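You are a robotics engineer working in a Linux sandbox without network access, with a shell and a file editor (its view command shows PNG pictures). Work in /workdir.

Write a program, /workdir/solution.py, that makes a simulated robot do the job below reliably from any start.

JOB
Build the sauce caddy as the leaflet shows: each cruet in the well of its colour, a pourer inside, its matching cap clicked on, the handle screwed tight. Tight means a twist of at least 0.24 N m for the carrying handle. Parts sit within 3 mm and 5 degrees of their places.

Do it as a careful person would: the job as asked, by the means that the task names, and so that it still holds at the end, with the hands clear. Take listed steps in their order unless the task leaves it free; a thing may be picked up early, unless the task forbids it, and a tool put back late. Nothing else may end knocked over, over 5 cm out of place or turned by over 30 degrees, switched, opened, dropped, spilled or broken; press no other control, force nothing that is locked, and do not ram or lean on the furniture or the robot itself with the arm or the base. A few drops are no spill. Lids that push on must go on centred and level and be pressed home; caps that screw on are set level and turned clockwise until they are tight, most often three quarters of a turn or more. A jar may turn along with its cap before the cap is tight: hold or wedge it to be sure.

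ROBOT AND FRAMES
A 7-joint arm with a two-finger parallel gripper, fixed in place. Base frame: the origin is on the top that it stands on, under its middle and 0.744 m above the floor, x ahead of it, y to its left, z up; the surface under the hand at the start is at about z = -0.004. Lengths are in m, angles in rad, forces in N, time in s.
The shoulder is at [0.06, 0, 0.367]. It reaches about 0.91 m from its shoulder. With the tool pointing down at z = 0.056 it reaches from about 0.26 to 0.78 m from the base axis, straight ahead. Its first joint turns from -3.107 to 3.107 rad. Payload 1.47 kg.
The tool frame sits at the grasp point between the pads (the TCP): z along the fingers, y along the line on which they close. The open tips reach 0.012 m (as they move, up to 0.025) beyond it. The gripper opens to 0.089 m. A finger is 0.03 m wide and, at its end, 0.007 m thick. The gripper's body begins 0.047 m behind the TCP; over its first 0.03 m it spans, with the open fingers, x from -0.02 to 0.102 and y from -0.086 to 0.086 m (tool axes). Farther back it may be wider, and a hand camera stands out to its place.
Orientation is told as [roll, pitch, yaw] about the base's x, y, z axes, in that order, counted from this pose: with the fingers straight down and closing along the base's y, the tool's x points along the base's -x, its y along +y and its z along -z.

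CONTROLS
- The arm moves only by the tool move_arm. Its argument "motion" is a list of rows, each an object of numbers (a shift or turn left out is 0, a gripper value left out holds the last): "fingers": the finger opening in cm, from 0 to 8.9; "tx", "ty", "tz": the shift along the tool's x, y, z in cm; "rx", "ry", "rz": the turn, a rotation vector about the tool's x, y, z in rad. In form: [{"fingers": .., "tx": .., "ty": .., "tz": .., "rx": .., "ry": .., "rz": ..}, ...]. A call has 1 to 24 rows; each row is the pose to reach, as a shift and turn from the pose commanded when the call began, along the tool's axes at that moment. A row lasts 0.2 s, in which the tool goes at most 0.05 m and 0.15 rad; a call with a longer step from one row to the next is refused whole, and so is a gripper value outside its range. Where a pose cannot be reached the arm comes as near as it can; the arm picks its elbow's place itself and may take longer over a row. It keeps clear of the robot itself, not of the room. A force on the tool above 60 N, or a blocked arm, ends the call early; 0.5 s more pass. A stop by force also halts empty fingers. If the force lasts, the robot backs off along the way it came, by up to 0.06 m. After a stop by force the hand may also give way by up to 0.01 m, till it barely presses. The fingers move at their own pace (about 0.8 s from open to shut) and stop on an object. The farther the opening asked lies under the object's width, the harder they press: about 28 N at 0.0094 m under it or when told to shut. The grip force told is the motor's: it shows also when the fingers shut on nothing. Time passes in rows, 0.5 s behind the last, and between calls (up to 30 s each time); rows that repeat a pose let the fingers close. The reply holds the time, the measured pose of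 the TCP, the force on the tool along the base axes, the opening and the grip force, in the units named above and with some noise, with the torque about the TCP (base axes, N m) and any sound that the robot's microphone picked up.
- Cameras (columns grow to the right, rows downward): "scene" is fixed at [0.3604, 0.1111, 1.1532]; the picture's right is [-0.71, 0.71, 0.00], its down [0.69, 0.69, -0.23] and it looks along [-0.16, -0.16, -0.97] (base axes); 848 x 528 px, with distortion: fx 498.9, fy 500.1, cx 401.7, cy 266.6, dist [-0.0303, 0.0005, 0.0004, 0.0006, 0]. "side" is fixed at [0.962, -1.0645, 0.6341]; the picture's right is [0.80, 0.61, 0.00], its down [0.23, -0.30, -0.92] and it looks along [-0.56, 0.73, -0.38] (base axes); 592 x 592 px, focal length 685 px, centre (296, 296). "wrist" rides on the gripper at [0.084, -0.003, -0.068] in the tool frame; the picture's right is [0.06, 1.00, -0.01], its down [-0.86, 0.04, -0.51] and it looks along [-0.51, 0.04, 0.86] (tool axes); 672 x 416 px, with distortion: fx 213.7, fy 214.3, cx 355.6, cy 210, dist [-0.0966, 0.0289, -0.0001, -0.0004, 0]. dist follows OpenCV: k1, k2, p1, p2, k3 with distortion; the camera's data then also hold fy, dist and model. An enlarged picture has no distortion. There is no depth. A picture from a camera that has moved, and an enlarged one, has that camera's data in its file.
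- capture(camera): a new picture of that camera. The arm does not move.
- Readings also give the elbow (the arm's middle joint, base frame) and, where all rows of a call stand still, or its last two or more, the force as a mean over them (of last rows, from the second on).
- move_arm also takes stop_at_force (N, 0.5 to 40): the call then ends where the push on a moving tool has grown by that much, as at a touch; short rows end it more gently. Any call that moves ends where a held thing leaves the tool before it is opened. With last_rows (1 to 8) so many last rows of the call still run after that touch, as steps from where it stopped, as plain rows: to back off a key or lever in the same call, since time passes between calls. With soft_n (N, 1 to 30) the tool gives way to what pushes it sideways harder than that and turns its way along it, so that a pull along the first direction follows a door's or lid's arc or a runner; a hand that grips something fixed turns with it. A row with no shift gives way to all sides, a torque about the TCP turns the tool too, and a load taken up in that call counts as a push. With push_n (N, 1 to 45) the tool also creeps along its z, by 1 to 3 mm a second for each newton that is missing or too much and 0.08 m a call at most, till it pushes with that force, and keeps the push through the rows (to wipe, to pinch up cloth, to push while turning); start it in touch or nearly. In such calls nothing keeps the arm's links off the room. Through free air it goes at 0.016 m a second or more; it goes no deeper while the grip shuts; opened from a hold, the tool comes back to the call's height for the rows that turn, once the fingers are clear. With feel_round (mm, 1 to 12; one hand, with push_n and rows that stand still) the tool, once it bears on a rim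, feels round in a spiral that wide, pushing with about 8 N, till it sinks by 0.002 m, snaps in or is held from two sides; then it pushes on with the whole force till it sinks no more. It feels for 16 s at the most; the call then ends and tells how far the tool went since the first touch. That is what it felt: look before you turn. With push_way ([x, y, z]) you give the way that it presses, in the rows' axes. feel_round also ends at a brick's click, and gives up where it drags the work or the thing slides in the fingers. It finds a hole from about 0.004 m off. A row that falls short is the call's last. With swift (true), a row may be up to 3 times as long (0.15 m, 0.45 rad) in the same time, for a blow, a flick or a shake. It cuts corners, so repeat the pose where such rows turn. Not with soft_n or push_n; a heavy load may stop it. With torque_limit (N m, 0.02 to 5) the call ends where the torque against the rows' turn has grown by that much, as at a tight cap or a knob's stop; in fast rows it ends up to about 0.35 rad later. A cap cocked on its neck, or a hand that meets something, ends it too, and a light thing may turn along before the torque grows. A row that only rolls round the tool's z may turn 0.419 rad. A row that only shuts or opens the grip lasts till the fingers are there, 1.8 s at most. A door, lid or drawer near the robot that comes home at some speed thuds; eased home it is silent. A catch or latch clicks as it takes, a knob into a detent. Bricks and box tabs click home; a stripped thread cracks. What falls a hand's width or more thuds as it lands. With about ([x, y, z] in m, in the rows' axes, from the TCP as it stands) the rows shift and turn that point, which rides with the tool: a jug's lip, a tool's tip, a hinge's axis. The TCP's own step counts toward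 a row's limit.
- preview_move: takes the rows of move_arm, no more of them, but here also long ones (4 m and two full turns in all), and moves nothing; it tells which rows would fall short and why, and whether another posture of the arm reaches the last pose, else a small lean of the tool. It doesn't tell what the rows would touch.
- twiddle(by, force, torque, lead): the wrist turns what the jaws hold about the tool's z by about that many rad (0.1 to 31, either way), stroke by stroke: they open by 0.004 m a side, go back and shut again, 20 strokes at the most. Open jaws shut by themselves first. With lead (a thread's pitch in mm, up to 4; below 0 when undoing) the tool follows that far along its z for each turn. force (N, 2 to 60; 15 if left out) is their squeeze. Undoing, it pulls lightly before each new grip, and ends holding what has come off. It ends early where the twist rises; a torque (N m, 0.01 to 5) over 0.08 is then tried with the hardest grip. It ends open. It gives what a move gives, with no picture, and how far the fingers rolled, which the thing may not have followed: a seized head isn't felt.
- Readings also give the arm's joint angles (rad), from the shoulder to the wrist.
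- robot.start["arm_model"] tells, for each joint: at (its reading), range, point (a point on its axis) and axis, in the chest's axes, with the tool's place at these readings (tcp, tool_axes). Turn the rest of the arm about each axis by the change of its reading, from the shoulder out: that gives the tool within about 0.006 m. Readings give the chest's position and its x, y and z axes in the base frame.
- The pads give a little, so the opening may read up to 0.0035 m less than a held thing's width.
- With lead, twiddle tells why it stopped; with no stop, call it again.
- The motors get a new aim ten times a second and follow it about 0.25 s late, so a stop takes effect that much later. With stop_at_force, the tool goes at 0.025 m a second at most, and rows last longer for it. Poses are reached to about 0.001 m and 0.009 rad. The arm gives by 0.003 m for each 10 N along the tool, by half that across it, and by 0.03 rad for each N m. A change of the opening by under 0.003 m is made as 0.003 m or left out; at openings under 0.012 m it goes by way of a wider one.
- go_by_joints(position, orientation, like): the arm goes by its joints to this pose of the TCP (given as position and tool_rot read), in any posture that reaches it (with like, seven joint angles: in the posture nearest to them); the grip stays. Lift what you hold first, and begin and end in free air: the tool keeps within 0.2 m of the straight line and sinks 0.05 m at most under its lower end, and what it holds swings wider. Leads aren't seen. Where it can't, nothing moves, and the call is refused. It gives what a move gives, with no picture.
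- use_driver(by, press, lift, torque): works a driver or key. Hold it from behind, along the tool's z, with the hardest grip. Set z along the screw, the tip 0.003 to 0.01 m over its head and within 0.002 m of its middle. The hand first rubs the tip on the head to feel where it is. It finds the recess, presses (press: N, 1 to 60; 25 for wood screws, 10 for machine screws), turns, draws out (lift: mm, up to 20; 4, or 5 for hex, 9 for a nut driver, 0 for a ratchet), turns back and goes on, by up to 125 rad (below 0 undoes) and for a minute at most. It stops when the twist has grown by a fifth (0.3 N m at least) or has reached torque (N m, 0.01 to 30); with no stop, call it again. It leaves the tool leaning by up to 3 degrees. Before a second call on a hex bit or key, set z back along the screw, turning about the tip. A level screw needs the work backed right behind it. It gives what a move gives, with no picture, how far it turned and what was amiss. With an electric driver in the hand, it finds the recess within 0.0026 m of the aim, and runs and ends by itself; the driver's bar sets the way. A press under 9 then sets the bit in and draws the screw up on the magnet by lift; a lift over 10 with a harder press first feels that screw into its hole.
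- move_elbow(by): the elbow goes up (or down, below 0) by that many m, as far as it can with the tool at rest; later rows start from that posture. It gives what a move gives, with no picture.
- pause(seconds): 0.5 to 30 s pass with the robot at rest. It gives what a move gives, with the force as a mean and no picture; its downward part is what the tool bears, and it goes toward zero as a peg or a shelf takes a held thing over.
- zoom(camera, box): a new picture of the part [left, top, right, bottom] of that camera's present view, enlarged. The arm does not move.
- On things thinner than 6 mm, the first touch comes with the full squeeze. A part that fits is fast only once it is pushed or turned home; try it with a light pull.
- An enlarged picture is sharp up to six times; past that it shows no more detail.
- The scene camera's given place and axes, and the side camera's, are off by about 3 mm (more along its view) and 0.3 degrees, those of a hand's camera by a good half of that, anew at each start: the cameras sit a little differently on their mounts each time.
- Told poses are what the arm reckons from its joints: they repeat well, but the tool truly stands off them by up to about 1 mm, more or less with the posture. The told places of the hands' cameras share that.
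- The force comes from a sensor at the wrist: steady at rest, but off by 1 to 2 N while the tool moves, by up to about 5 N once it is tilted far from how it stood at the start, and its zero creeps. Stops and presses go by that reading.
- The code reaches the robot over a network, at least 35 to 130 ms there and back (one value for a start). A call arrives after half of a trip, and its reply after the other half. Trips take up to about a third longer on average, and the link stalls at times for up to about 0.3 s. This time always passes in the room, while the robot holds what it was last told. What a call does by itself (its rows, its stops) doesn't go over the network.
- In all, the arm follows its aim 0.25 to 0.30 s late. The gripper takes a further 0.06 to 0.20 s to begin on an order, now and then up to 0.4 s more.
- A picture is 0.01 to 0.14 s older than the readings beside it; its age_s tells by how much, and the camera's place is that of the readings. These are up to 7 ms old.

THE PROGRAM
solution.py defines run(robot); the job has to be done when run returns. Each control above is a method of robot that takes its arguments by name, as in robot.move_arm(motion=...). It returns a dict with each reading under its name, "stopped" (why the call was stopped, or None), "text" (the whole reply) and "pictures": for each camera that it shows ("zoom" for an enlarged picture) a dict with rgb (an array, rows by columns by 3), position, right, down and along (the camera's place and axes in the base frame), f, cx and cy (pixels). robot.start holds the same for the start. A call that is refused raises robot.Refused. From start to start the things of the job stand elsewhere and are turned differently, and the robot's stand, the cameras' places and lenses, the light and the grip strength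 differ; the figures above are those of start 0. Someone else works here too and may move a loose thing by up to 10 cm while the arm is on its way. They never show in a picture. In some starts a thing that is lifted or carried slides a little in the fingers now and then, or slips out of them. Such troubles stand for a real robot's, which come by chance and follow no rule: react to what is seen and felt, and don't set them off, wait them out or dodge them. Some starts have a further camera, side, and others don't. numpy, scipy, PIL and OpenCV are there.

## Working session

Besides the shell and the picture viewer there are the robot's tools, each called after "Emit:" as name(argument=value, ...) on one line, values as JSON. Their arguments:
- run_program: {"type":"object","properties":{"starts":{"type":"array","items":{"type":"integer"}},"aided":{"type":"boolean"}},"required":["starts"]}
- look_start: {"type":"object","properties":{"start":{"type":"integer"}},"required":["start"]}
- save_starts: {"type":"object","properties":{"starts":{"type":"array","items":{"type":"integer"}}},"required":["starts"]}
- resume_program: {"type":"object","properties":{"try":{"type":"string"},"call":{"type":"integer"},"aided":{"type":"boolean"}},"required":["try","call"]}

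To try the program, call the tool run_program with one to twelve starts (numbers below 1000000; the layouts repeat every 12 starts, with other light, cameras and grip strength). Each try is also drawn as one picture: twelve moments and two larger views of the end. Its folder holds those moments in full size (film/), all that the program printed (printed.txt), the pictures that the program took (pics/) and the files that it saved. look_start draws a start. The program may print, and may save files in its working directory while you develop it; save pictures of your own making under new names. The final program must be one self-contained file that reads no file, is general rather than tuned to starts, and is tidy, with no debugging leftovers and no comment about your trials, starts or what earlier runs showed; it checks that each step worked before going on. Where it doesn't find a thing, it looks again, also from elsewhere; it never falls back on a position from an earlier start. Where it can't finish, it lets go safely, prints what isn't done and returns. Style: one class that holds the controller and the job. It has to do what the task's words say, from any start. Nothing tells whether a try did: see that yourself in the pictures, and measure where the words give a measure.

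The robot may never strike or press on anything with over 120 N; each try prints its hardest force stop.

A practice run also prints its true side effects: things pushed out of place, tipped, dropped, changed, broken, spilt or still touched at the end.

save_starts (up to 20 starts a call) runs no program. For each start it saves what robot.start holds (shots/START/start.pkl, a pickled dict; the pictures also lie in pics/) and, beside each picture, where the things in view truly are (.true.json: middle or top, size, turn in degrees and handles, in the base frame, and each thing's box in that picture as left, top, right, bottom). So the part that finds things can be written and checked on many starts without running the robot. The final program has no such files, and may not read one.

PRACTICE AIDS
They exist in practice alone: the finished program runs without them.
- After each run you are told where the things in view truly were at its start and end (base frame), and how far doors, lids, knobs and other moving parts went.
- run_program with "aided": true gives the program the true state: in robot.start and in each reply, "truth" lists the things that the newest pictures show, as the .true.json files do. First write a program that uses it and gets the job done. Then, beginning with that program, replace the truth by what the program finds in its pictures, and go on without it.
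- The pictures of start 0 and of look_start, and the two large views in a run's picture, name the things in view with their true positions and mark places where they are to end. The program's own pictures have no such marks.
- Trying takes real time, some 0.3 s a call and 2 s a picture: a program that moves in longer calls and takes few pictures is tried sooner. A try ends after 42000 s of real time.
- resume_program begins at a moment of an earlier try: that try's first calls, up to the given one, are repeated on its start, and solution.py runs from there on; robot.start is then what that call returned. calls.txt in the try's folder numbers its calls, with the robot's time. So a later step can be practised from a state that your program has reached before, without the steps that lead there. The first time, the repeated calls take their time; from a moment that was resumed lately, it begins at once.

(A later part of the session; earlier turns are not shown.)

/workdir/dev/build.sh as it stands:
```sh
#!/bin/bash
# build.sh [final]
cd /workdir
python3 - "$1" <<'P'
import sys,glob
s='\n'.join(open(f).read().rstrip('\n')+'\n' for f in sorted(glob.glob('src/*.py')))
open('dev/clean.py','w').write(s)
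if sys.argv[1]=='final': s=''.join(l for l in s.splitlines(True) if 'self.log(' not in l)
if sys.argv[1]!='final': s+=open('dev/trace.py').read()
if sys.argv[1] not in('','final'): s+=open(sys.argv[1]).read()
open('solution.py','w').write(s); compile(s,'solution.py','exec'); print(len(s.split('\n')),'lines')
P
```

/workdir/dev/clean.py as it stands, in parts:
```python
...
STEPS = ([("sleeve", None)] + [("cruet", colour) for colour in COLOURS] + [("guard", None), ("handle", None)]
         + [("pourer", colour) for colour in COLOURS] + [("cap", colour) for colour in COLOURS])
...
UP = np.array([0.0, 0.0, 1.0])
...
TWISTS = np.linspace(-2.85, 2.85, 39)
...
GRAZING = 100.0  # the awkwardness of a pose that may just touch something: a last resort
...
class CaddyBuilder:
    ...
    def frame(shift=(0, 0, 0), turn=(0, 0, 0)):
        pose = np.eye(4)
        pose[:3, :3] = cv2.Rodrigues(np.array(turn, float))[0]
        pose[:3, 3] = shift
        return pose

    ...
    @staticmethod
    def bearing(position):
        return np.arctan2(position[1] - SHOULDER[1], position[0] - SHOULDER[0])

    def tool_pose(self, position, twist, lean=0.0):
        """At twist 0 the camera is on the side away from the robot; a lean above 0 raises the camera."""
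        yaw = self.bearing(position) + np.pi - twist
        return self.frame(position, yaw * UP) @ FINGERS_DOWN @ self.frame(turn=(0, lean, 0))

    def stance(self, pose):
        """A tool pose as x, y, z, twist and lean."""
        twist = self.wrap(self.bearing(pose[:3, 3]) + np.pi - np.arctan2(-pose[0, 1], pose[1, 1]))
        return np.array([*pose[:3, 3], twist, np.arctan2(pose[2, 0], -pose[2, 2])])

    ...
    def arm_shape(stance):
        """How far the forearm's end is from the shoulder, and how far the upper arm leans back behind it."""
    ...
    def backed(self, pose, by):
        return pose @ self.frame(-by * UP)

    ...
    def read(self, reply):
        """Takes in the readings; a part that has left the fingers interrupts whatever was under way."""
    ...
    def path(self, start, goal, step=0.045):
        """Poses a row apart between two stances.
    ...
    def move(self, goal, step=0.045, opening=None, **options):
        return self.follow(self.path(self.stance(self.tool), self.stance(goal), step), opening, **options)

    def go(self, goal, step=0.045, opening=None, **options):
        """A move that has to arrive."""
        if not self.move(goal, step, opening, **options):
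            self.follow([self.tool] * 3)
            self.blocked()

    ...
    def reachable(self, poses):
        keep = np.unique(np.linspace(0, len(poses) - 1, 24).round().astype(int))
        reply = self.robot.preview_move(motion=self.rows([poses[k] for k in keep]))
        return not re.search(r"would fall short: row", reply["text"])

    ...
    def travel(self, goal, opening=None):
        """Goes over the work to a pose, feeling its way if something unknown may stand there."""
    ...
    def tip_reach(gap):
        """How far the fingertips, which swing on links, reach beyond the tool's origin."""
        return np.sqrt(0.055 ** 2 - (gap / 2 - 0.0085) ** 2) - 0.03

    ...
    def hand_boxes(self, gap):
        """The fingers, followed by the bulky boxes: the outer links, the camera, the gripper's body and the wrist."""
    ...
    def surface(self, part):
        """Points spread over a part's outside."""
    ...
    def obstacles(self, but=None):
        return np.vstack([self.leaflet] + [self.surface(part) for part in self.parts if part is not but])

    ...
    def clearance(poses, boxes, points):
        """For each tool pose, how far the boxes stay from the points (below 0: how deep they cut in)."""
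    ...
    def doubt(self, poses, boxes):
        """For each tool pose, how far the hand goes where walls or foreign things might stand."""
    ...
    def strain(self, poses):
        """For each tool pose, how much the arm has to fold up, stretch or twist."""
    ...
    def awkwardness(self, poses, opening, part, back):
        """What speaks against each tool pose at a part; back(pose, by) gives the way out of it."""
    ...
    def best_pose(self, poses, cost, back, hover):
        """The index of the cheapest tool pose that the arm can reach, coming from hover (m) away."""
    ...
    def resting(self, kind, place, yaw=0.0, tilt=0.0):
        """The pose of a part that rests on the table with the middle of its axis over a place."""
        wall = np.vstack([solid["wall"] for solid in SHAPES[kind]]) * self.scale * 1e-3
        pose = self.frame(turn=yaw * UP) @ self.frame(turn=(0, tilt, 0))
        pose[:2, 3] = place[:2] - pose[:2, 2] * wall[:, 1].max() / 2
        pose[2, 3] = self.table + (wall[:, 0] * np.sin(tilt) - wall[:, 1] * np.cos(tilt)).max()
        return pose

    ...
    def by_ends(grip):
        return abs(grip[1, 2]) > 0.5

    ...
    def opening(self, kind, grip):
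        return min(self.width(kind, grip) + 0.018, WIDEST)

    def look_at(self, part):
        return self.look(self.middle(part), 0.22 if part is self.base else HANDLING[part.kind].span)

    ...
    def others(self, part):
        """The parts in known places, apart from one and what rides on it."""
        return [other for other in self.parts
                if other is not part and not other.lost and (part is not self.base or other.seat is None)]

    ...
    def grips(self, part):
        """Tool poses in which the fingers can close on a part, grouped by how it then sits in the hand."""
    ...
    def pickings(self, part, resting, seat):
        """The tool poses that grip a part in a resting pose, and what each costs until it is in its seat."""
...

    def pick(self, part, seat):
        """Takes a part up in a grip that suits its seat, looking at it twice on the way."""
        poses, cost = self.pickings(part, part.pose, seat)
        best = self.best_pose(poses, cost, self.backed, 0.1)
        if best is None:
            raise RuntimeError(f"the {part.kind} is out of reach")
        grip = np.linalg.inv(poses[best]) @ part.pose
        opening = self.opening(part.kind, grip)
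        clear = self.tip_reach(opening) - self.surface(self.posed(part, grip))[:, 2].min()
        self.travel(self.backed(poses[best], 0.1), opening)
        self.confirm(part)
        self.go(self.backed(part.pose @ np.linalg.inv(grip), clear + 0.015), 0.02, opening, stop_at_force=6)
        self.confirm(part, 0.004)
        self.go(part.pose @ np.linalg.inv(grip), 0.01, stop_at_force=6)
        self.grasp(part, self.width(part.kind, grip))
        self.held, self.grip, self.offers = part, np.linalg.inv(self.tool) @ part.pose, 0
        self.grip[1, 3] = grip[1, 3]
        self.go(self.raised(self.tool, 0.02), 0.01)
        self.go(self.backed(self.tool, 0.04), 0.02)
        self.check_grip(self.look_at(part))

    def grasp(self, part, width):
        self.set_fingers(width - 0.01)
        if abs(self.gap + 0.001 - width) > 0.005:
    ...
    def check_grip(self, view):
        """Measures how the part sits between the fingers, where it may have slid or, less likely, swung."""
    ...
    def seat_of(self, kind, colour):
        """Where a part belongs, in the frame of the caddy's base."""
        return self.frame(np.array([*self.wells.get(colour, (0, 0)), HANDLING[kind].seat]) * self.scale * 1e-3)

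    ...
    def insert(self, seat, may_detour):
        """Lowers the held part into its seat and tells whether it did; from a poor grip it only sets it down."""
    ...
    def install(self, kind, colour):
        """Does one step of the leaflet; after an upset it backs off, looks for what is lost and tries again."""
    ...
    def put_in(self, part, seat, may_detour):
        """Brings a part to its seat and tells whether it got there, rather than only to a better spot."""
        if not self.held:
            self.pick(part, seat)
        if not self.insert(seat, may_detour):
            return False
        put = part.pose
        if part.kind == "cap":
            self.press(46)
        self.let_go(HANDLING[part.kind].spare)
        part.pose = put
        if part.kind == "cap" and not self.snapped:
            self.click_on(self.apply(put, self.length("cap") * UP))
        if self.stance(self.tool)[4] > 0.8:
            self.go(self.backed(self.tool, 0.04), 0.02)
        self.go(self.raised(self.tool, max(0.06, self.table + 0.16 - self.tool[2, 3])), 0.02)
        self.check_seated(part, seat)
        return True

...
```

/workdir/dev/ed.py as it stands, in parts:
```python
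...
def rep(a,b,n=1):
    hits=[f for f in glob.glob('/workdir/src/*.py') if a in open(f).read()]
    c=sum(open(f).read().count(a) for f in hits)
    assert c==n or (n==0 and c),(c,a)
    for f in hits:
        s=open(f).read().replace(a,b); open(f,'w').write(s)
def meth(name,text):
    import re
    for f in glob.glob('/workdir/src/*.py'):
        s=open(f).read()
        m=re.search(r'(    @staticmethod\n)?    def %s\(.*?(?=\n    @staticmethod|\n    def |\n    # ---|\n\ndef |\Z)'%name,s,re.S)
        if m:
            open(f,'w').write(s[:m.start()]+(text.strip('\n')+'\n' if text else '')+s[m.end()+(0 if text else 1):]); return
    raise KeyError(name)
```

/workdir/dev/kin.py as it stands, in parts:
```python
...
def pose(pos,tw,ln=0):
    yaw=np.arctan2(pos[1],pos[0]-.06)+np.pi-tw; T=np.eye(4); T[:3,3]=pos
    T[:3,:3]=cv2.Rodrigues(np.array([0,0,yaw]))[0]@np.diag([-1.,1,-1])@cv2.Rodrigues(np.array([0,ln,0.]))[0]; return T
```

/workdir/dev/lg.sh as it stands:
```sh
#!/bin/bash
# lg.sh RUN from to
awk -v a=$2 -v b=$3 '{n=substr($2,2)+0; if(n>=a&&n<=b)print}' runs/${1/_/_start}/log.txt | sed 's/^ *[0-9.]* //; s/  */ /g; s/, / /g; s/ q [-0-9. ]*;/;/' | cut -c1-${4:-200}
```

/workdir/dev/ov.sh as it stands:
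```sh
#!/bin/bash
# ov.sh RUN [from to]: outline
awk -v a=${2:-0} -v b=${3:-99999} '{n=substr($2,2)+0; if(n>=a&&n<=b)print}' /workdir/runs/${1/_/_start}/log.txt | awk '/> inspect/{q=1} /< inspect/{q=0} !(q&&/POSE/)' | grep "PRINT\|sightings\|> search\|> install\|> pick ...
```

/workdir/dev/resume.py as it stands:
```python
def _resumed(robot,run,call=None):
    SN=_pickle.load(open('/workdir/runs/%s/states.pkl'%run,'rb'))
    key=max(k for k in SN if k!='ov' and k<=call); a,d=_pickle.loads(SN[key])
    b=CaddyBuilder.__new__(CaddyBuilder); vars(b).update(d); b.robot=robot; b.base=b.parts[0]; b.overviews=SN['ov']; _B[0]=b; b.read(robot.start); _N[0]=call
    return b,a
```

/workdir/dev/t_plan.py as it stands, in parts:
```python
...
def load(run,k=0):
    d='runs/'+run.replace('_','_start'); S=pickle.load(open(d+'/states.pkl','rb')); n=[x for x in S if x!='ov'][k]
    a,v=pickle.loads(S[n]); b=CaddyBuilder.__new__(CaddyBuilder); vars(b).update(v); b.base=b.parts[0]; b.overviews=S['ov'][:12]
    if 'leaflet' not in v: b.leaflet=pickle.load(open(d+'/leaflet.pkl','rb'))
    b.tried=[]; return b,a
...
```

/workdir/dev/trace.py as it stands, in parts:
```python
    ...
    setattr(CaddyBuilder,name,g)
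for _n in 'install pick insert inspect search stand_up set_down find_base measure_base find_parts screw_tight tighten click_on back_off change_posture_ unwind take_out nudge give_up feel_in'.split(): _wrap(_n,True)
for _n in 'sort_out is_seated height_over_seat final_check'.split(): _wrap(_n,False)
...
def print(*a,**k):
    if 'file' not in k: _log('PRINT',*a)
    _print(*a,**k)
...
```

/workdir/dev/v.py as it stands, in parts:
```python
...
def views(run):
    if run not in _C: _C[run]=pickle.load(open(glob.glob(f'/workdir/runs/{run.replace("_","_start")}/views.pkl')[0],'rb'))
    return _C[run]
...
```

Emit:
run_program(starts=[88210,271831])

```text
start 88210: the program ran to its end; ended at 268 s after 192 calls; force stops 0; side effects: none; picture: runs/033_start88210/film.png
truly, at the start (base frame, m): round caddy base middle [0.33, -0.128, 0.031], turned -9.0 degrees; steel sleeve middle [0.174, -0.241, 0.008], turned -11.0 degrees; five-ring guard middle [0.368, -0.403, 0.004], turned -99.0 degrees; white cruet middle [0.44, 0.134, 0.032], turned -22.0 degrees; pourer middle [0.175, -0.415, 0.01], turned 64.0 degrees; black cruet middle [0.33, 0.004, 0.032], turned -115.0 degrees; pourer middle [0.252, -0.006, 0.01], turned -55.0 degrees; yellow cruet middle [0.165, 0.113, 0.032], turned -11.0 degrees; pourer middle [0.283, -0.271, 0.01], turned 163.0 degrees; red cruet middle [0.403, 0.28, 0.032], turned -16.0 degrees; pourer middle [0.229, -0.433, 0.01], turned 14.0 degrees; green cruet middle [0.304, 0.069, 0.032], turned -84.0 degrees; pourer middle [0.146, -0.164, 0.01], turned -103.0 degrees; carrying handle middle [0.196, -0.32, 0.011], turned 41.0 degrees; white cruet cap middle [0.405, -0.021, 0.012], turned 91.0 degrees; black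 cruet cap middle [0.107, -0.349, 0.012], turned -118.0 degrees
truly, at the end (base frame, m): round caddy base middle [0.33, -0.128, 0.031], turned -9.0 degrees; steel sleeve middle [0.329, -0.128, 0.025], turned 44.0 degrees; five-ring guard middle [0.368, -0.403, 0.004], turned -99.0 degrees; white cruet middle [0.44, 0.134, 0.032], turned -22.0 degrees; pourer middle [0.175, -0.415, 0.01], turned 64.0 degrees; black cruet middle [0.33, 0.004, 0.032], turned -115.0 degrees; pourer middle [0.252, -0.006, 0.01], turned -55.0 degrees; yellow cruet middle [0.201, 0.035, 0.016], turned 7.0 degrees; pourer middle [0.283, -0.271, 0.01], turned 163.0 degrees; red cruet middle [0.356, -0.177, 0.049], turned -35.0 degrees; pourer middle [0.229, -0.433, 0.01], turned 14.0 degrees; green cruet middle [0.383, -0.12, 0.049], turned -163.0 degrees; pourer middle [0.146, -0.164, 0.01], turned -103.0 degrees; carrying handle middle [0.196, -0.32, 0.011], turned 41.0 degrees; white cruet cap middle [0.405, -0.021, 0.012], turned 91.0 degrees; black cruet cap middle [0.107, -0.349, 0.012], turned -118.0 degrees
Trying again: the cruet slipped out of the fingers.
Stopped: the cruet is out of reach. Not done: yellow cruet, black cruet, white cruet, the guard, the handle, green pourer, red pourer, yellow pourer, black pourer, white pourer, green cap, red cap, yellow cap, black cap, white cap

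start 271831: the program ran to its end; ended at 1164 s after 735 calls; force stops 0; side effects: none; picture: runs/033_start271831/film.png
truly, at the start (base frame, m): round caddy base middle [0.296, -0.285, 0.034], turned -104.0 degrees; steel sleeve middle [0.419, -0.133, 0.01], turned 139.0 degrees; five-ring guard middle [0.39, -0.565, 0.005], turned -89.0 degrees; white cruet middle [0.423, -0.351, 0.035], turned 112.0 degrees; pourer middle [0.21, -0.488, 0.011], turned -75.0 degrees; black cruet middle [0.102, -0.235, 0.035], turned -6.0 degrees; pourer middle [0.168, -0.305, 0.011], turned -140.0 degrees; yellow cruet middle [0.367, 0.143, 0.035], turned -112.0 degrees; pourer middle [0.252, -0.165, 0.011], turned -12.0 degrees; red cruet middle [0.4, 0.017, 0.035], turned -118.0 degrees; pourer middle [0.277, -0.111, 0.011], turned -25.0 degrees; green cruet middle [0.203, -0.037, 0.035], turned -51.0 degrees; pourer middle [0.13, -0.484, 0.011], turned -57.0 degrees; carrying handle middle [0.052, -0.433, 0.013], turned 172.0 degrees; white cruet cap middle [0.134, -0.587, 0.013], turned 4.0 degrees; black cruet cap middle [0.255, -0.529, 0.013], turned 105.0 degrees
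truly, at the end (base frame, m): round caddy base middle [0.296, -0.285, 0.034], turned -106.0 degrees; steel sleeve middle [0.297, -0.285, 0.028], turned 18.0 degrees; five-ring guard middle [0.293, -0.281, 0.049], turned 37.0 degrees; white cruet middle [0.353, -0.301, 0.053], turned 159.0 degrees; pourer middle [0.328, -0.236, 0.096], turned 71.0 degrees; black cruet middle [0.328, -0.236, 0.053], turned 99.0 degrees; pourer middle [0.241, -0.305, 0.096], turned -134.0 degrees; yellow cruet middle [0.261, -0.239, 0.053], turned 52.0 degrees; pourer middle [0.299, -0.344, 0.096], turned -169.0 degrees; red cruet middle [0.241, -0.305, 0.053], turned 135.0 degrees; pourer middle [0.261, -0.239, 0.096], turned 91.0 degrees; green cruet middle [0.299, -0.344, 0.053], turned -117.0 degrees; pourer middle [0.353, -0.301, 0.096], turned 0.0 degrees; carrying handle middle [0.296, -0.285, 0.102], turned -14.0 degrees; white cruet cap middle [0.353, -0.301, 0.1], turned 32.0 degrees; black cruet cap middle [0.328, -0.236, 0.1], turned 150.0 degrees
Trying again: the sleeve met no seat.
The caddy is built.
```

```bash
cd /workdir && dev/ov.sh 033_88210 140; python3 - <<'P'
import pickle
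V=pickle.load(open('/workdir/runs/033_start88210/views.pkl','rb')); print(len(V))
P
echo; grep -n "met no seat" runs/033_start271831/log.txt; dev/lg.sh 033_271831 66 95 170 | grep -v go_by
```

```text
#147 POSE P[0.291 -0.168 0.067 2.098 -0.404] cost 2.351 2.351
#148 PRINT Trying again: the cruet slipped out of the fingers.
#149 > search cruet/yellow@[179.9 113.3 -4.2]
#162 sightings cruet 0.60/346[201 35]t90y-83 0.39/359[198 59]t90y97 0.29/97[119 10]t89y-89 0.21/351[174 26]t90y90
#166 sightings cruet 0.35/240[201 34]t90y98
#166 < inspect True
#166 > pick cruet/yellow@[195.9 69.5 15.6] ax[0.15 -0.99 -0.0] P[-0.044 -0.032 0.017 0.299 3.142]
#191 POSE None cost 24.8684 None
#191 PRINT Stopped: the cruet is out of reach. Not done: yellow cruet black cruet white cruet the guard the handle green pourer red pourer yellow pour
#192 END real 285 cpu 99 MB 506
51

130: 198.1 #92  PRINT Trying again: the sleeve met no seat.
#68 sightings sleeve 0.80/327[420 -132] 0.45/214[213 -485] 0.43/88[362 185] 0.42/266[133 -481] 0.42/253[275 -113] 0.42/356[171 -304] 0.39/77[559 -381] 0.39/38[373 -891]
#68 sightings cruet 0.73/177[368 143] 0.73/298[423 -350] 0.73/498[205 -38] 0.69/433[102 -235] 0.67/460[401 17] 0.40/502[519 -169] 0.37/111[499 -354] 0.28/660[169 -319]
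#68 sightings guard 0.86/1001[385 -565] 0.53/4311[294 -288] 0.49/4381[309 -282] 0.48/4334[290 -296] 0.38/1150[460 -508] 0.37/1923[355 -477] 0.32/3306[348 -373]
#68 sightings handle 0.60/916[52 -433]t87y-8 0.42/74[937 -479]t87y152 0.38/84[333 -837]t87y131 0.37/54[915 -317]t87y146 0.35/950[29 -425]t87y169 0.24/152[439 -802]t87y161
#68 sightings pourer 0.69/395[278 -111] 0.68/379[253 -166] 0.67/565[169 -305] 0.63/418[130 -484] 0.56/348[211 -487] 0.46/170[398 47] 0.40/155[363 194] 0.38/163[384 -564]
#68 sightings cap 0.85/124[265 -598] 0.84/428[65 -340] 0.83/284[205 -426] 0.82/130[257 -530] 0.72/141[135 -586] 0.53/36[919 -461] 0.45/419[86 -437] 0.44/39[940 -538]
#68 < sort_out [[] [60]]
#68 LEAFLET [0.189 -0.221 0.229 0.045] 0.45 34.3816
#68 > install sleeve None
#68 > pick sleeve/None@[420.0 -132.4 -3.2] P[0.0 0.0 0.018 0.0 3.142]
#69 POSE P[0.42 -0.132 0.03 2.4 0.0] cost 3.0684 3.0684
#70 . m6 P[0.356 -0.202 0.35 -1.332 0.002] g35.7 F [-0.1 0.0 0.0] Mz 0.00; 
#71 . m13 P[0.356 -0.201 0.351 0.184 -0.002] g35.7 F [-0.1 0.1 0.1] Mz 0.00; 
#72 . m14 P[0.356 -0.201 0.35 1.816 0.003] g35.7 F [-0.1 0.1 0.0] Mz 0.00; 
#73 . m11 P[0.42 -0.132 0.13 2.398 0.005] g35.7 F [0.0 0.2 0.2] Mz 0.00; 
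#75 confirm view28 sleeve 0.90 shown 1.00 d [-0.7 -0.1 0.6] yaw 0.000
#76 . m4 {'stop_at_force': 6} P[0.419 -0.133 0.063 2.397 0.002] g35.7 F [-0.3 0.0 -0.1] Mz 0.00; 
#77 confirm view29 sleeve 0.93 shown 1.00 d [-0.2 -0.1 0.0] yaw 0.000
#78 . m4 {'stop_at_force': 6} P[0.419 -0.133 0.031 2.396 0.002] g35.7 F [-0.3 0.1 0.3] Mz 0.00; 
#79 . m1 P[0.419 -0.133 0.031 2.396 -0.004] g16.7 F [0.1 0.0 0.6] Mz -0.01; 
#80 . m3 P[0.419 -0.133 0.051 2.396 0.002] g16.7 F [-0.2 0.1 -0.2] Mz 0.00; 
#81 . m2 P[0.418 -0.132 0.091 2.397 0.002] g16.7 F [-0.2 0.2 -0.2] Mz -0.01; 
#82 GRIP view30 sleeve 0.8299 [0.2069 -0.1727 -0.0814] -0.0007
#82 > insert P[0.0 0.0 0.018 0.0 3.142] True
#83 POSE P[0.296 -0.286 0.048 -0.001 -0.005] cost 2.6723 2.6723
#84 . m2 P[0.418 -0.133 0.135 2.396 0.0] g16.7 F [-0.3 0.0 -0.3] Mz 0.00; 
#85 . m9 P[0.379 -0.183 0.14 1.609 -0.0] g16.7 F [0.0 0.1 -0.4] Mz -0.01; 
#86 . m9 P[0.337 -0.234 0.146 0.799 -0.002] g16.7 F [0.4 0.2 -0.1] Mz 0.00; 
#87 . m9 P[0.296 -0.285 0.151 -0.0 -0.003] g16.7 F [-0.4 0.2 -0.2] Mz -0.01; 
#88 confirm view31 base 0.76 shown 0.94 d [0.2 -0.0 0.2] yaw 0.001
#89 GRIP view32 sleeve 0.7687 [0.4182 -0.0138 -0.0966] -0.0008
#90 . m1 P[0.296 -0.286 0.143 -0.001 -0.004] g16.7 F [-0.2 0.0 0.0] Mz 0.01; 
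#91 . m2 {'stop_at_force': 6} P[0.296 -0.286 0.109 -0.001 -0.004] g16.7 F [-0.3 0.3 -0.2] Mz 0.00; 
#92 . m23 {'stop_at_force': 5} P[0.296 -0.286 0.041 -0.0 -0.011] g16.7 F [0.0 0.1 0.4] Mz 0.00; 
#92 SHORT sleeve [-0.0389 0.1937 -8.0248]
#92 PRINT Trying again: the sleeve met no seat.
#92 > back_off
#93 . m4 P[0.296 -0.284 0.11 0.002 -0.011] g16.7 F [-0.4 0.1 -0.1] Mz -0.01; 
#93 > insert P[0.0 0.0 0.018 0.0 3.142] True
#94 POSE P[0.297 -0.286 0.049 -2.399 -0.005] cost 3.0448 3.0448
#95 . m1 P[0.296 -0.285 0.136 -0.001 -0.011] g16.7 F [-0.2 0.2 -0.2] Mz 0.00; 
```

View /workdir/runs/033_start88210/film.png

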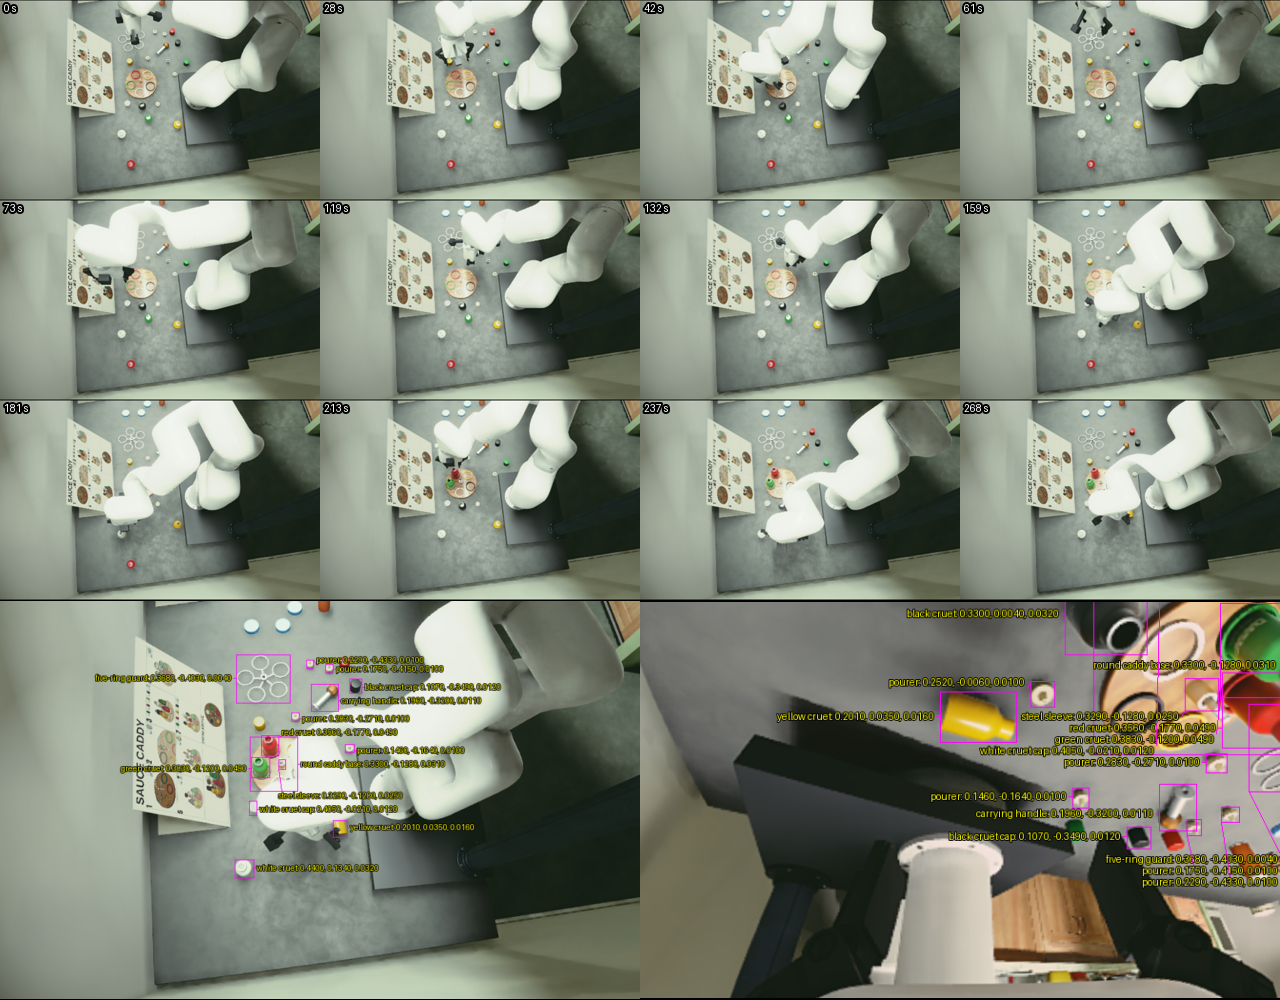

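```bash
cd /workdir && dev/lg.sh 033_88210 132 191 190 | grep -v go_by | sed 's/would fall short/short/' | awk '/preview/{n++; if(n>6 && n<23) next} {print}' | cut -c1-170; grep -n "def load\|def restore\|states.pkl" dev/*.py | head
```

```text
#132 . m5 P[0.354 -0.177 0.156 1.055 -0.009] g51.1 F [0.0 -0.3 0.3] Mz -0.02; 
#133 confirm view41 base 0.74 shown 0.84 d [0.1 -0.0 0.1] yaw -0.001
#134 fit view42 cruet 0.77 shown 0.85 d [0.7 -0.2 -0.3] rot [-0.004 0.005 -0.0]
#134 fit view42 cruet 0.78 shown 0.83 d [0.9 0.4 -0.7] rot [0.001 0.002 0.0]
#134 fit view42 cruet 0.78 shown 0.85 d [0.7 -0.2 -0.3] rot [-0.004 0.005 -0.0]
#134 SEATED cruet 0.7772 [0.8551 0.3959 -0.6893] 0.0026
#134 > install cruet yellow
#134 > pick cruet/yellow@[164.7 113.2 -4.2] P[-0.044 -0.032 0.017 0.299 3.142]
#135 POSE P[0.165 0.113 0.05 0.75 -0.4] cost 6.4439 6.4439
#136 . m5 P[0.315 -0.044 0.149 0.842 -0.028] g57.3 F [-0.1 0.1 0.2] Mz -0.01; 
#137 . m4 P[0.311 0.048 0.146 0.725 -0.047] g57.3 F [-0.1 0.0 0.1] Mz -0.02; 
#138 . m8 P[0.204 0.116 0.142 0.609 -0.396] g57.3 F [0.8 0.2 -0.3] Mz 0.00; 
#139 confirm view43 cruet 0.84 shown 1.00 d [-0.6 -0.7 0.0] yaw 0.000
#140 . m3 {'stop_at_force': 6} P[0.185 0.114 0.102 0.664 -0.398] g57.3 F [0.3 0.3 -0.2] Mz 0.02; 
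#141 confirm view44 cruet 0.84 shown 1.00 d [0.4 0.5 -0.1] yaw 0.000
#142 . m6 {'stop_at_force': 6} P[0.165 0.113 0.05 0.74 -0.4] g57.3 F [-0.1 0.2 -0.2] Mz 0.00; 
#143 . m1 P[0.165 0.112 0.05 0.736 -0.4] g39.2 F [-0.1 -0.1 -0.3] Mz -0.01; 
#144 . m3 P[0.165 0.112 0.07 0.737 -0.4] g39.2 F [0.2 0.2 -1.2] Mz 0.00; 
#145 . m3 P[0.18 0.114 0.107 0.681 -0.4] g39.2 F [0.0 0.1 -1.0] Mz 0.00; 
#146 GRIP view45 cruet 0.7394 [0.275 -0.4581 0.1745] -0.0038
#146 > insert P[-0.044 -0.032 0.017 0.299 3.142] True
#147 POSE P[0.291 -0.168 0.067 2.098 -0.404] cost 2.351 2.351
#148 . m3 P[0.18 0.114 0.168 0.679 -0.395] g29.2 F [-0.2 -0.2 -0.3] Mz -0.01; STOP stopped in row 3: the held thing left the tool; the commanded pose is now the measured 
#148 PRINT Trying again: the cruet slipped out of the fingers.
#148 > back_off
#149 . m6 P[0.208 0.141 0.236 0.681 -0.396] g29.2 F [-0.3 0.1 -0.3] Mz -0.01; 
#149 > search cruet/yellow@[179.9 113.3 -4.2]
#150 . m10 P[0.318 0.126 0.24 1.255 0.002] g88.8 F [-0.5 0.2 0.0] Mz -0.01; 
#152 . m12 P[0.316 0.175 0.24 2.401 0.003] g88.4 F [0.0 -0.3 0.0] Mz -0.01; 
#155 . m14 P[0.316 0.174 0.24 0.798 0.003] g88.8 F [0.3 0.0 0.1] Mz -0.02; 
#157 . m14 P[0.317 0.175 0.24 -0.802 -0.003] g88.8 F [0.0 -0.2 0.1] Mz -0.02; 
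#160 . m14 P[0.316 0.174 0.24 -2.404 0.002] g88.4 F [-0.2 0.1 0.0] Mz -0.02; 
#162 sightings cruet 0.60/346[201 35]t90y-83 0.39/359[198 59]t90y97 0.29/97[119 10]t89y-89 0.21/351[174 26]t90y90
#162 > inspect cruet/yellow@[179.9 113.3 -4.2] [0.2007 0.0349 0.0156]
#162 POSE None cost inf None
#163 POSE P[0.226 0.05 0.127 -0.25 -0.3] cost 6.9159 6.9159
#164 . m11 P[0.304 0.127 0.18 -1.262 0.002] g88.4 F [-0.1 0.0 0.2] Mz -0.01; 
#165 . m13 P[0.226 0.05 0.13 -0.25 -0.295] g88.4 F [-0.3 0.1 -0.1] Mz 0.01; 
#166 POSE None cost inf None
#166 POSE None cost inf None
#166 sightings cruet 0.35/240[201 34]t90y98
#166 fit view50 cruet 0.67 shown 1.00 d [-0.0 0.0 -0.0] rot [0.0 -0.0 0.0]
#166 fit view50 cruet 0.34 shown 1.00 d [0.7 -0.5 -0.0] rot [-0.0 -0.0 0.017]
#166 fit view50 cruet 0.67 shown 1.00 d [0.9 0.7 -0.0] rot [0.0 -0.0 -0.029]
#166 < inspect True
#166 > pick cruet/yellow@[195.9 69.5 15.6] ax[0.15 -0.99 -0.0] P[-0.044 -0.032 0.017 0.299 3.142]
#167 preview (row 20: the arm would meet the robot's body; short by 0.014 m and 0.0 rad; no clear posture reaches the last pose from here; it d
#168 preview (row 20: the arm would meet the robot's body; short by 0.011 m and 0.0 rad; no clear posture reaches the last pose from here; it d
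#169 preview (row 18: the arm would meet the robot's body; short by 0.011 m and 0.0 rad; no clear posture reaches the last pose from here; it d
#170 preview (row 18: the arm would meet the robot's body; short by 0.005 m and 0.0 rad; no clear posture reaches the last pose from here; it d
#171 preview (row 19: the arm would meet the robot's body; short by 0.012 m and 0.0 rad; no clear posture reaches the last pose from here; it d
#172 preview (row 21: the arm would meet the robot's body; short by 0.008 m and 0.0 rad; no clear posture reaches the last pose from here; it d
#189 preview (row 7: joint 4 at its end (1 is at the shoulder); short by 0.004 m and 0.157 rad; no clear posture reaches the last pose from her
#190 preview (row 7: joint 4 at its end (1 is at the shoulder); short by 0.002 m and 0.087 rad; no clear posture reaches the last pose from her
#191 preview (row 7: joint 4 at its end (1 is at the shoulder); short by 0.003 m and 0.105 rad; no clear posture reaches the last pose from her
#191 POSE None cost 24.8684 None
#191 > give_up
#191 PRINT Stopped: the cruet is out of reach. Not done: yellow cruet black cruet white cruet the guard the handle green pourer red pourer yellow pourer black pourer whit
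#191 > back_off
dev/common.py:10:def loadpic(f):
dev/measure.py:11:def load(run):
dev/resume.py:2:    SN=_pickle.load(open('/workdir/runs/%s/states.pkl'%run,'rb'))
dev/slips.py:5:        S=pickle.load(open(f.replace('log.txt','states.pkl'),'rb')); base=pickle.loads(S[[k for k in S if k!='ov'][0]])[1]['parts'][0].pose[:3,3]
dev/solution_025.py:1658:    _pickle.dump(_SN,open('states.pkl','wb'))
dev/solution_026.py:1662:    _pickle.dump(_SN,open('states.pkl','wb'))
dev/solution_030.py:1712:    _pickle.dump(_SN,open('states.pkl','wb'))
dev/t_plan.py:3:def load(run,k=0):
dev/t_plan.py:4:    d='runs/'+run.replace('_','_start'); S=pickle.load(open(d+'/states.pkl','rb')); n=[x for x in S if x!='ov'][k]
dev/trace.py:105:    _pickle.dump(_SN,open('states.pkl','wb'))
```

```bash
cd /workdir && cat dev/t_plan.py | head -12; cat dev/resume.py; grep preview runs/033_start88210/log.txt | sed 's/.*(row/row/; s/; no clear.*//; s/; another.*//' | cut -c1-90 | awk '{printf "%s | ", $0}' | sed "s/the arm would meet the robot's body/BODY/g; s/joint 4 at its end (1 is at the shoulder)/J4/g; s/short by //g"
```

```text
import sys,time; sys.path.insert(0,'dev')
from v import *
def load(run,k=0):
    d='runs/'+run.replace('_','_start'); S=pickle.load(open(d+'/states.pkl','rb')); n=[x for x in S if x!='ov'][k]
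    a,v=pickle.loads(S[n]); b=CaddyBuilder.__new__(CaddyBuilder); vars(b).update(v); b.base=b.parts[0]; b.overviews=S['ov'][:12]
    if 'leaflet' not in v: b.leaflet=pickle.load(open(d+'/leaflet.pkl','rb'))
    b.tried=[]; return b,a
if __name__=='__main__':
  for run in sys.argv[1:]:
    out=[]; det=0
    for k in range(18):
        try: b,(kind,colour)=load(run,k)
def _resumed(robot,run,call=None):
    SN=_pickle.load(open('/workdir/runs/%s/states.pkl'%run,'rb'))
    key=max(k for k in SN if k!='ov' and k<=call); a,d=_pickle.loads(SN[key])
    b=CaddyBuilder.__new__(CaddyBuilder); vars(b).update(d); b.robot=robot; b.base=b.parts[0]; b.overviews=SN['ov']; _B[0]=b; b.read(robot.start); _N[0]=call
    return b,a
row 20: BODY; 0.014 m and 0.0 rad | row 20: BODY; 0.011 m and 0.0 rad | row 18: BODY; 0.011 m and 0.0 rad | row 18: BODY; 0.005 m and 0.0 rad | row 19: BODY; 0.012 m and 0.0 rad | row 21: BODY; 0.008 m and 0.0 rad | row 8: J4; 0.033 m and 0.087 rad | row 17: BODY; 0.008 m and 0.0 rad | row 20: BODY; 0.008 m and 0.0 rad | row 8: J4; 0.032 m and 0.087 rad | row 20: BODY; 0.008 m and 0.0 rad | row 17: J4; 0.009 m and 0.0 rad | row 8: J4; 0.029 m and 0.087 rad | row 18: BODY; 0.017 m and 0.0 rad | row 16: BODY; 0.02 m and 0.0 rad | row 9: BODY; 0.007 m and 0.0 rad | row 13: BODY; 0.016 m and 0.052 rad | row 17: BODY; 0.022 m and 0.0 rad | row 10: BODY; 0.03 m and 0.0 rad | row 20: BODY; 0.008 m and 0.0 rad | row 9: BODY; 0.02 m and 0.0 rad | row 19: BODY; 0.008 m and 0.0 rad | row 7: J4; 0.004 m and 0.157 rad | row 7: J4; 0.002 m and 0.087 rad | row 7: J4; 0.003 m and 0.105 rad | 
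```

```bash
cd /workdir && cat > /tmp/t10.py <<'P'
import sys; sys.path.insert(0,'dev')
from t_plan import *
def show(b,part,seat):
    for poses in b.grips(part):
        grip=np.linalg.inv(poses[0])@part.pose; op=b.opening(part.kind,grip); P=np.array(poses); boxes=b.hand_boxes(op)
        room=np.min([b.clearance([b.backed(p,by) for p in P],boxes,b.obstacles(part)) for by in (0,.03,.06,.1)],axis=0)
        sway=b.arm_shape(np.array([b.stance(b.backed(p,.04)) for p in P]).T)[1]
        for k,p in enumerate(P):
            if abs(b.stance(p)[3])<2.9: print(b.stance(p),'ends' if b.by_ends(grip) else '    ','doubt %.1f strain %.1f room %.1f sway %.3f'%(b.doubt(P,boxes)[k],b.strain(P)[k],room[k]*1e3,sway[k]))
b,a=load('033_88210',3); print(a,b.scale)
part=[p for p in b.parts if p.kind=='cruet' and p.colour=='yellow'][0]
part.pose=b.resting('cruet',np.array([.201,.035]),np.radians(-82),np.pi/2)
show(b,part,b.seat_of(*a))
b,a=load('033_271831',7); print(a,b.scale)
part=[p for p in b.parts if p.kind=='handle'][0]
part.pose=b.resting('handle',np.array([.293,-.397]),np.radians(2),np.radians(87.5))
show(b,part,b.seat_of(*a))
P
python3 /tmp/t10.py
```

```text
('cruet', 'yellow') 0.9424411795953995
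[ 0.202  0.025  0.026  1.608 -0.45 ]      doubt 0.8 strain 7.4 room 7.4 sway -0.007
[ 0.202  0.027  0.026  1.619 -0.35 ]      doubt 1.6 strain 8.8 room 13.5 sway 0.010
[ 0.202  0.029  0.025  1.634 -0.2  ]      doubt 1.8 strain 9.9 room 19.2 sway 0.017
[ 0.202  0.03   0.025  1.64  -0.1  ]      doubt 2.0 strain 10.4 room 20.0 sway 0.014
[0.202 0.031 0.025 1.647 0.   ]      doubt 2.2 strain 10.4 room 20.7 sway 0.012
[0.201 0.033 0.026 1.661 0.2  ]      doubt 2.9 strain 9.6 room 19.1 sway 0.022
[0.201 0.036 0.026 1.679 0.45 ]      doubt 4.6 strain 6.1 room 17.8 sway -0.012
[0.2   0.04  0.026 1.706 0.8  ]      doubt 11.3 strain 3.3 room 20.8 sway -0.104
[ 0.201  0.036  0.026 -1.462 -0.45 ]      doubt 6.0 strain 6.1 room 17.8 sway -0.012
[ 0.201  0.035  0.026 -1.47  -0.35 ]      doubt 6.4 strain 7.9 room 18.1 sway 0.007
[ 0.201  0.033  0.026 -1.481 -0.2  ]      doubt 5.4 strain 9.6 room 19.1 sway 0.022
[ 0.201  0.032  0.026 -1.488 -0.1  ]      doubt 3.7 strain 10.3 room 19.7 sway 0.019
[ 0.202  0.031  0.025 -1.495  0.   ]      doubt 3.2 strain 10.4 room 20.7 sway 0.012
[ 0.202  0.029  0.025 -1.508  0.2  ]      doubt 2.5 strain 9.9 room 19.2 sway 0.017
[ 0.202  0.025  0.026 -1.533  0.45 ]      doubt 1.5 strain 7.4 room 16.9 sway -0.007
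[ 0.203  0.019  0.026 -1.578  0.8  ]      doubt 2.0 strain 3.3 room 7.4 sway -0.101
[ 0.203  0.035  0.02   0.102 -0.4  ] ends doubt 0.8 strain 1.9 room -3.0 sway -0.038
[ 0.212  0.036  0.02   0.097 -0.4  ] ends doubt 0.2 strain 1.6 room -3.0 sway -0.043
[ 0.195  0.034  0.022  0.108 -0.4  ] ends doubt 0.8 strain 2.4 room -2.5 sway -0.031
[0.201 0.035 0.019 0.104 0.   ] ends doubt 1.1 strain 9.5 room 9.5 sway -0.015
[0.209 0.036 0.019 0.098 0.   ] ends doubt 0.2 strain 8.7 room 6.8 sway -0.016
[0.193 0.034 0.019 0.11  0.   ] ends doubt 1.6 strain 10.1 room 15.6 sway -0.015
[0.2   0.035 0.02  0.105 0.3  ] ends doubt 2.1 strain 6.9 room 18.6 sway -0.005
[0.207 0.036 0.022 0.099 0.3  ] ends doubt 1.6 strain 6.1 room 11.0 sway -0.005
[0.191 0.034 0.02  0.111 0.3  ] ends doubt 1.6 strain 8.1 room 27.0 sway -0.001
[0.197 0.034 0.021 0.107 0.6  ] ends doubt 6.3 strain 20.9 room 21.5 sway -0.051
[0.205 0.036 0.023 0.101 0.6  ] ends doubt 4.2 strain 20.3 room 14.9 sway -0.035
[0.187 0.033 0.021 0.114 0.6  ] ends doubt 6.8 strain 21.8 room 30.8 sway -0.062
('handle', None) 1.0038947822919768
[ 0.335 -0.396  0.028 -0.998 -0.45 ]      doubt 2.0 strain 1.8 room -3.4 sway -0.196
[ 0.333 -0.396  0.027 -1.001 -0.35 ]      doubt 1.5 strain 1.5 room -3.4 sway -0.182
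[ 0.331 -0.396  0.026 -1.006 -0.2  ]      doubt 1.5 strain 0.9 room -3.4 sway -0.165
[ 0.329 -0.396  0.025 -1.008 -0.1  ]      doubt 1.0 strain 0.5 room -4.1 sway -0.157
[ 0.328 -0.396  0.025 -1.01   0.   ]      doubt 1.8 strain 0.1 room -5.8 sway -0.150
[ 0.326 -0.396  0.026 -1.015  0.2  ]      doubt 1.0 strain 0.9 room -17.0 sway -0.143
[ 0.322 -0.396  0.028 -1.021  0.45 ]      doubt 1.2 strain 1.9 room -15.7 sway -0.143
[ 0.317 -0.396  0.027 -1.031  0.8  ]      doubt 1.0 strain 3.3 room -7.6 sway -0.168
[ 0.322 -0.396  0.028  2.12  -0.45 ]      doubt 1.2 strain 1.9 room -15.7 sway -0.143
[ 0.323 -0.396  0.027  2.123 -0.35 ]      doubt 1.5 strain 1.5 room -16.1 sway -0.142
[ 0.326 -0.396  0.026  2.127 -0.2  ]      doubt 1.2 strain 0.9 room -17.0 sway -0.143
[ 0.327 -0.396  0.025  2.129 -0.1  ]      doubt 1.5 strain 0.5 room -11.2 sway -0.146
[ 0.328 -0.396  0.025  2.131  0.   ]      doubt 1.8 strain 0.1 room -5.8 sway -0.150
[ 0.331 -0.396  0.026  2.136  0.2  ]      doubt 0.8 strain 0.9 room -3.4 sway -0.165
[ 0.335 -0.396  0.028  2.144  0.45 ]      doubt 1.5 strain 1.9 room -3.4 sway -0.196
```

```bash
cd /workdir && cat dev/ed.py && cat > /tmp/e1.py <<'P'
import sys; sys.path.insert(0,'dev')
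from ed import *
meth('overlap','''    @staticmethod
    def shared_area(one, other):
        """How much of the table (mm^2) two sets of points both cover."""
        one, other = (cv2.convexHull(np.float32(points[:, :2] * 1e3)) for points in (one, other))
        return cv2.intersectConvexConvex(one, other)[0]

    def overlap(self, one, other):
        """Whether two parts would take up the same piece of the table."""
        both = self.surface(one), self.surface(other)
        return self.shared_area(*both) > 0.2 * min(ConvexHull(points[:, :2] * 1e3).volume for points in both)
''')
rep('''    def pick(self, part, seat):
        """Takes a part up in a grip that suits its seat, looking at it twice on the way."""
        poses, cost = self.pickings(part, part.pose, seat)
        best = self.best_pose(poses, cost, self.backed, 0.1)
        if best is None:
''','''    def shoves(self, part, seat):
        """The ways to push a part clear: where the shut fingers start, how they move and what it all costs."""
        points, middle = self.surface(part), self.middle(part)
        neighbours = [self.surface(other) for other in self.others(part) if other.seat is None]
        angles = np.arctan2(*part.pose[1::-1, 2]) + np.linspace(0, 2 * np.pi, 16, endpoint=False)
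        for angle, far in itertools.product(angles, (0.04, 0.08)):
            way = np.array([np.cos(angle), np.sin(angle), 0])
            jostled = sum(self.shared_area(np.r_[points, points + far * way], other) - self.shared_area(points, other)
                          for other in neighbours)
            onward = self.pickings(part, self.frame(far * way) @ part.pose, seat)[1].min() if jostled < 200 else np.inf
            if onward < GRAZING:
                tips = np.r_[(middle + (((points - middle) @ way).min() - 0.024) * way)[:2], self.table + 0.004]
                starts = np.array([self.backed(self.tool_pose(tips + 0.015 * abs(lean) * UP, twist, lean),
                                               self.tip_reach(0)) for twist in TWISTS[1::2] for lean in (-0.4, 0, 0.5)])
                stroke = (far + 0.012) * way
                cost = self.awkwardness(starts, 0, None, self.backed) + np.max(
                    [self.awkwardness(self.frame(share * stroke) @ starts, 0, part, self.backed)
                     for share in (0.33, 0.67, 1)], axis=0)
                cost += 2 * onward + 0.05 * jostled + 3 * abs(starts[:, :3, 0] @ way)
                yield from zip(starts, itertools.repeat(stroke), cost)

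    def shove(self, part, seat):
        """Pushes a part along the table to where it can be gripped, and tells whether there was a way to."""
        on_table = self.surface(part)[:, 2].min() < self.table + 0.005
        options = list(self.shoves(part, seat)) if on_table else []
        if not options:
            return False
        starts, strokes, cost = zip(*options)
        best = self.best_pose(starts, cost, self.backed, 0.1)
        if best is None:
            return False
        self.travel(self.backed(starts[best], 0.1), 0.0)
        self.go(starts[best], 0.01, stop_at_force=6)
        part.pose, part.lost = self.frame(0.8 * strokes[best]) @ part.pose, True
        self.move(self.frame(strokes[best]) @ starts[best], 0.005, stop_at_force=6)
        self.go(self.backed(self.tool, 0.07), 0.02)
        return True

    def pick(self, part, seat):
        """Takes a part up in a grip that suits its seat and tells whether it did; a cramped part is only shoved."""
        poses, cost = self.pickings(part, part.pose, seat)
        best = self.best_pose(poses, cost, self.backed, 0.1)
        if (best is None or cost[best] > GRAZING and part.pose[2, 2] < 0.9) and self.shove(part, seat):
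            return False
        if best is None:
''')
rep('''        self.go(self.backed(self.tool, 0.04), 0.02)
        self.check_grip(self.look_at(part))

''','''        self.go(self.backed(self.tool, 0.04), 0.02)
        self.check_grip(self.look_at(part))
        return True

''')
rep('''        if not self.held:
            self.pick(part, seat)
        if not self.insert(seat, may_detour):
''','''        if not (self.held or self.pick(part, seat)) or not self.insert(seat, may_detour):
''')
P
python3 /tmp/e1.py && sed -i 's/take_out nudge/take_out shove/' dev/trace.py && sed -i 's/> nudge/> shove/' dev/ov.sh && dev/build.sh && awk 'length>120' src/*.py | cut -c1-80
cat > /tmp/t11.py <<'P'
import sys; sys.path.insert(0,'dev')
from t_plan import *
def show(b,part,seat):
    t=time.time(); o=sorted(b.shoves(part,seat),key=lambda o:o[2]); print(len(o),'%.1fs'%(time.time()-t)); seen=[]
    for s,k,c in o:
        if not any(np.allclose(k,x) for x in seen) and len(seen)<6: seen.append(k); print(b.stance(s),k,round(c,1))
b,a=load('033_88210',3)
part=[p for p in b.parts if p.kind=='cruet' and p.colour=='yellow'][0]
part.pose=b.resting('cruet',np.array([.201,.035]),np.radians(-82),np.pi/2)
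show(b,part,b.seat_of(*a))
b,a=load('033_271831',7)
part=[p for p in b.parts if p.kind=='handle'][0]
part.pose=b.resting('handle',np.array([.293,-.397]),np.radians(2),np.radians(87.5))
show(b,part,b.seat_of(*a))
P
python3 /tmp/t11.py
```

```text
import glob
def rep(a,b,n=1):
    hits=[f for f in glob.glob('/workdir/src/*.py') if a in open(f).read()]
    c=sum(open(f).read().count(a) for f in hits)
    assert c==n or (n==0 and c),(c,a)
    for f in hits:
        s=open(f).read().replace(a,b); open(f,'w').write(s)
def meth(name,text):
    import re
    for f in glob.glob('/workdir/src/*.py'):
        s=open(f).read()
        m=re.search(r'(    @staticmethod\n)?    def %s\(.*?(?=\n    @staticmethod|\n    def |\n    # ---|\n\ndef |\Z)'%name,s,re.S)
        if m:
            open(f,'w').write(s[:m.start()]+(text.strip('\n')+'\n' if text else '')+s[m.end()+(0 if text else 1):]); return
    raise KeyError(name)
1759 lines
        self.log("GRIP", view, part.kind, seen.score, (seen.pose - part.pose)[:3
1653 20.7s
[ 0.177 -0.017  0.029 -2.742  0.5  ] [0.055 0.073 0.   ] 47.1
[ 0.2    0.1    0.028  0.    -0.4  ] [ 0.013 -0.091  0.   ] 47.5
[ 0.225  0.102  0.028  0.    -0.4  ] [-0.023 -0.089  0.   ] 48.0
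[ 0.226  0.1    0.028  0.286 -0.4  ] [-0.013 -0.05   0.   ] 51.6
[ 0.247  0.089  0.028  0.    -0.4  ] [-0.031 -0.042  0.   ] 53.0
[ 0.174 -0.019  0.029 -2.468  0.5  ] [0.031 0.042 0.   ] 53.5
798 16.7s
[ 0.227 -0.372  0.025  0.9    0.   ] [ 0.049 -0.018  0.   ] 33.4
[ 0.223 -0.399  0.025  0.9    0.   ] [0.052 0.002 0.   ] 38.8
[ 0.227 -0.372  0.025  0.6    0.   ] [ 0.086 -0.032  0.   ] 65.2
[ 0.223 -0.399  0.025  0.     0.   ] [0.092 0.003 0.   ] 72.9
[ 0.368 -0.366  0.03   2.121  0.5  ] [-0.047 -0.022  0.   ] 96.2
[ 0.343 -0.358  0.029  0.    -0.4  ] [-0.035 -0.038  0.   ] 890.2
```

```bash
cd /workdir && grep -n "> install handle" runs/033_start271831/log.txt; tail -3 runs/032_start271831/calls.txt; cat > dev/t_shove.py <<'P'

exec(open('/workdir/dev/resume.py').read())
def _run(robot):
    if robot.start['position'][1]>0:
        b,a=_resumed(robot,'033_start88210',149); place=(.18,.113); last=18
    else:
        SN=_pickle.load(open('/workdir/runs/033_start271831/states.pkl','rb'))
        b,a=_resumed(robot,'033_start271831',[k for k in SN if k!='ov'][7]); place=(.27,-.38); last=8
    part=[p for p in b.parts if (p.kind,p.colour)==a][0]; part.pose=b.resting(part.kind,np.array(place)); part.lost=True
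    for step in STEPS[STEPS.index(a):last]: b.install(*step)
    print('DONE')
P
dev/build.sh dev/t_shove.py
```

```text
366: 459.3 #266 > install handle None
368 645.3 s go_by_joints
369 645.4 s zoom
370 654.2 s move_arm
1770 lines
```

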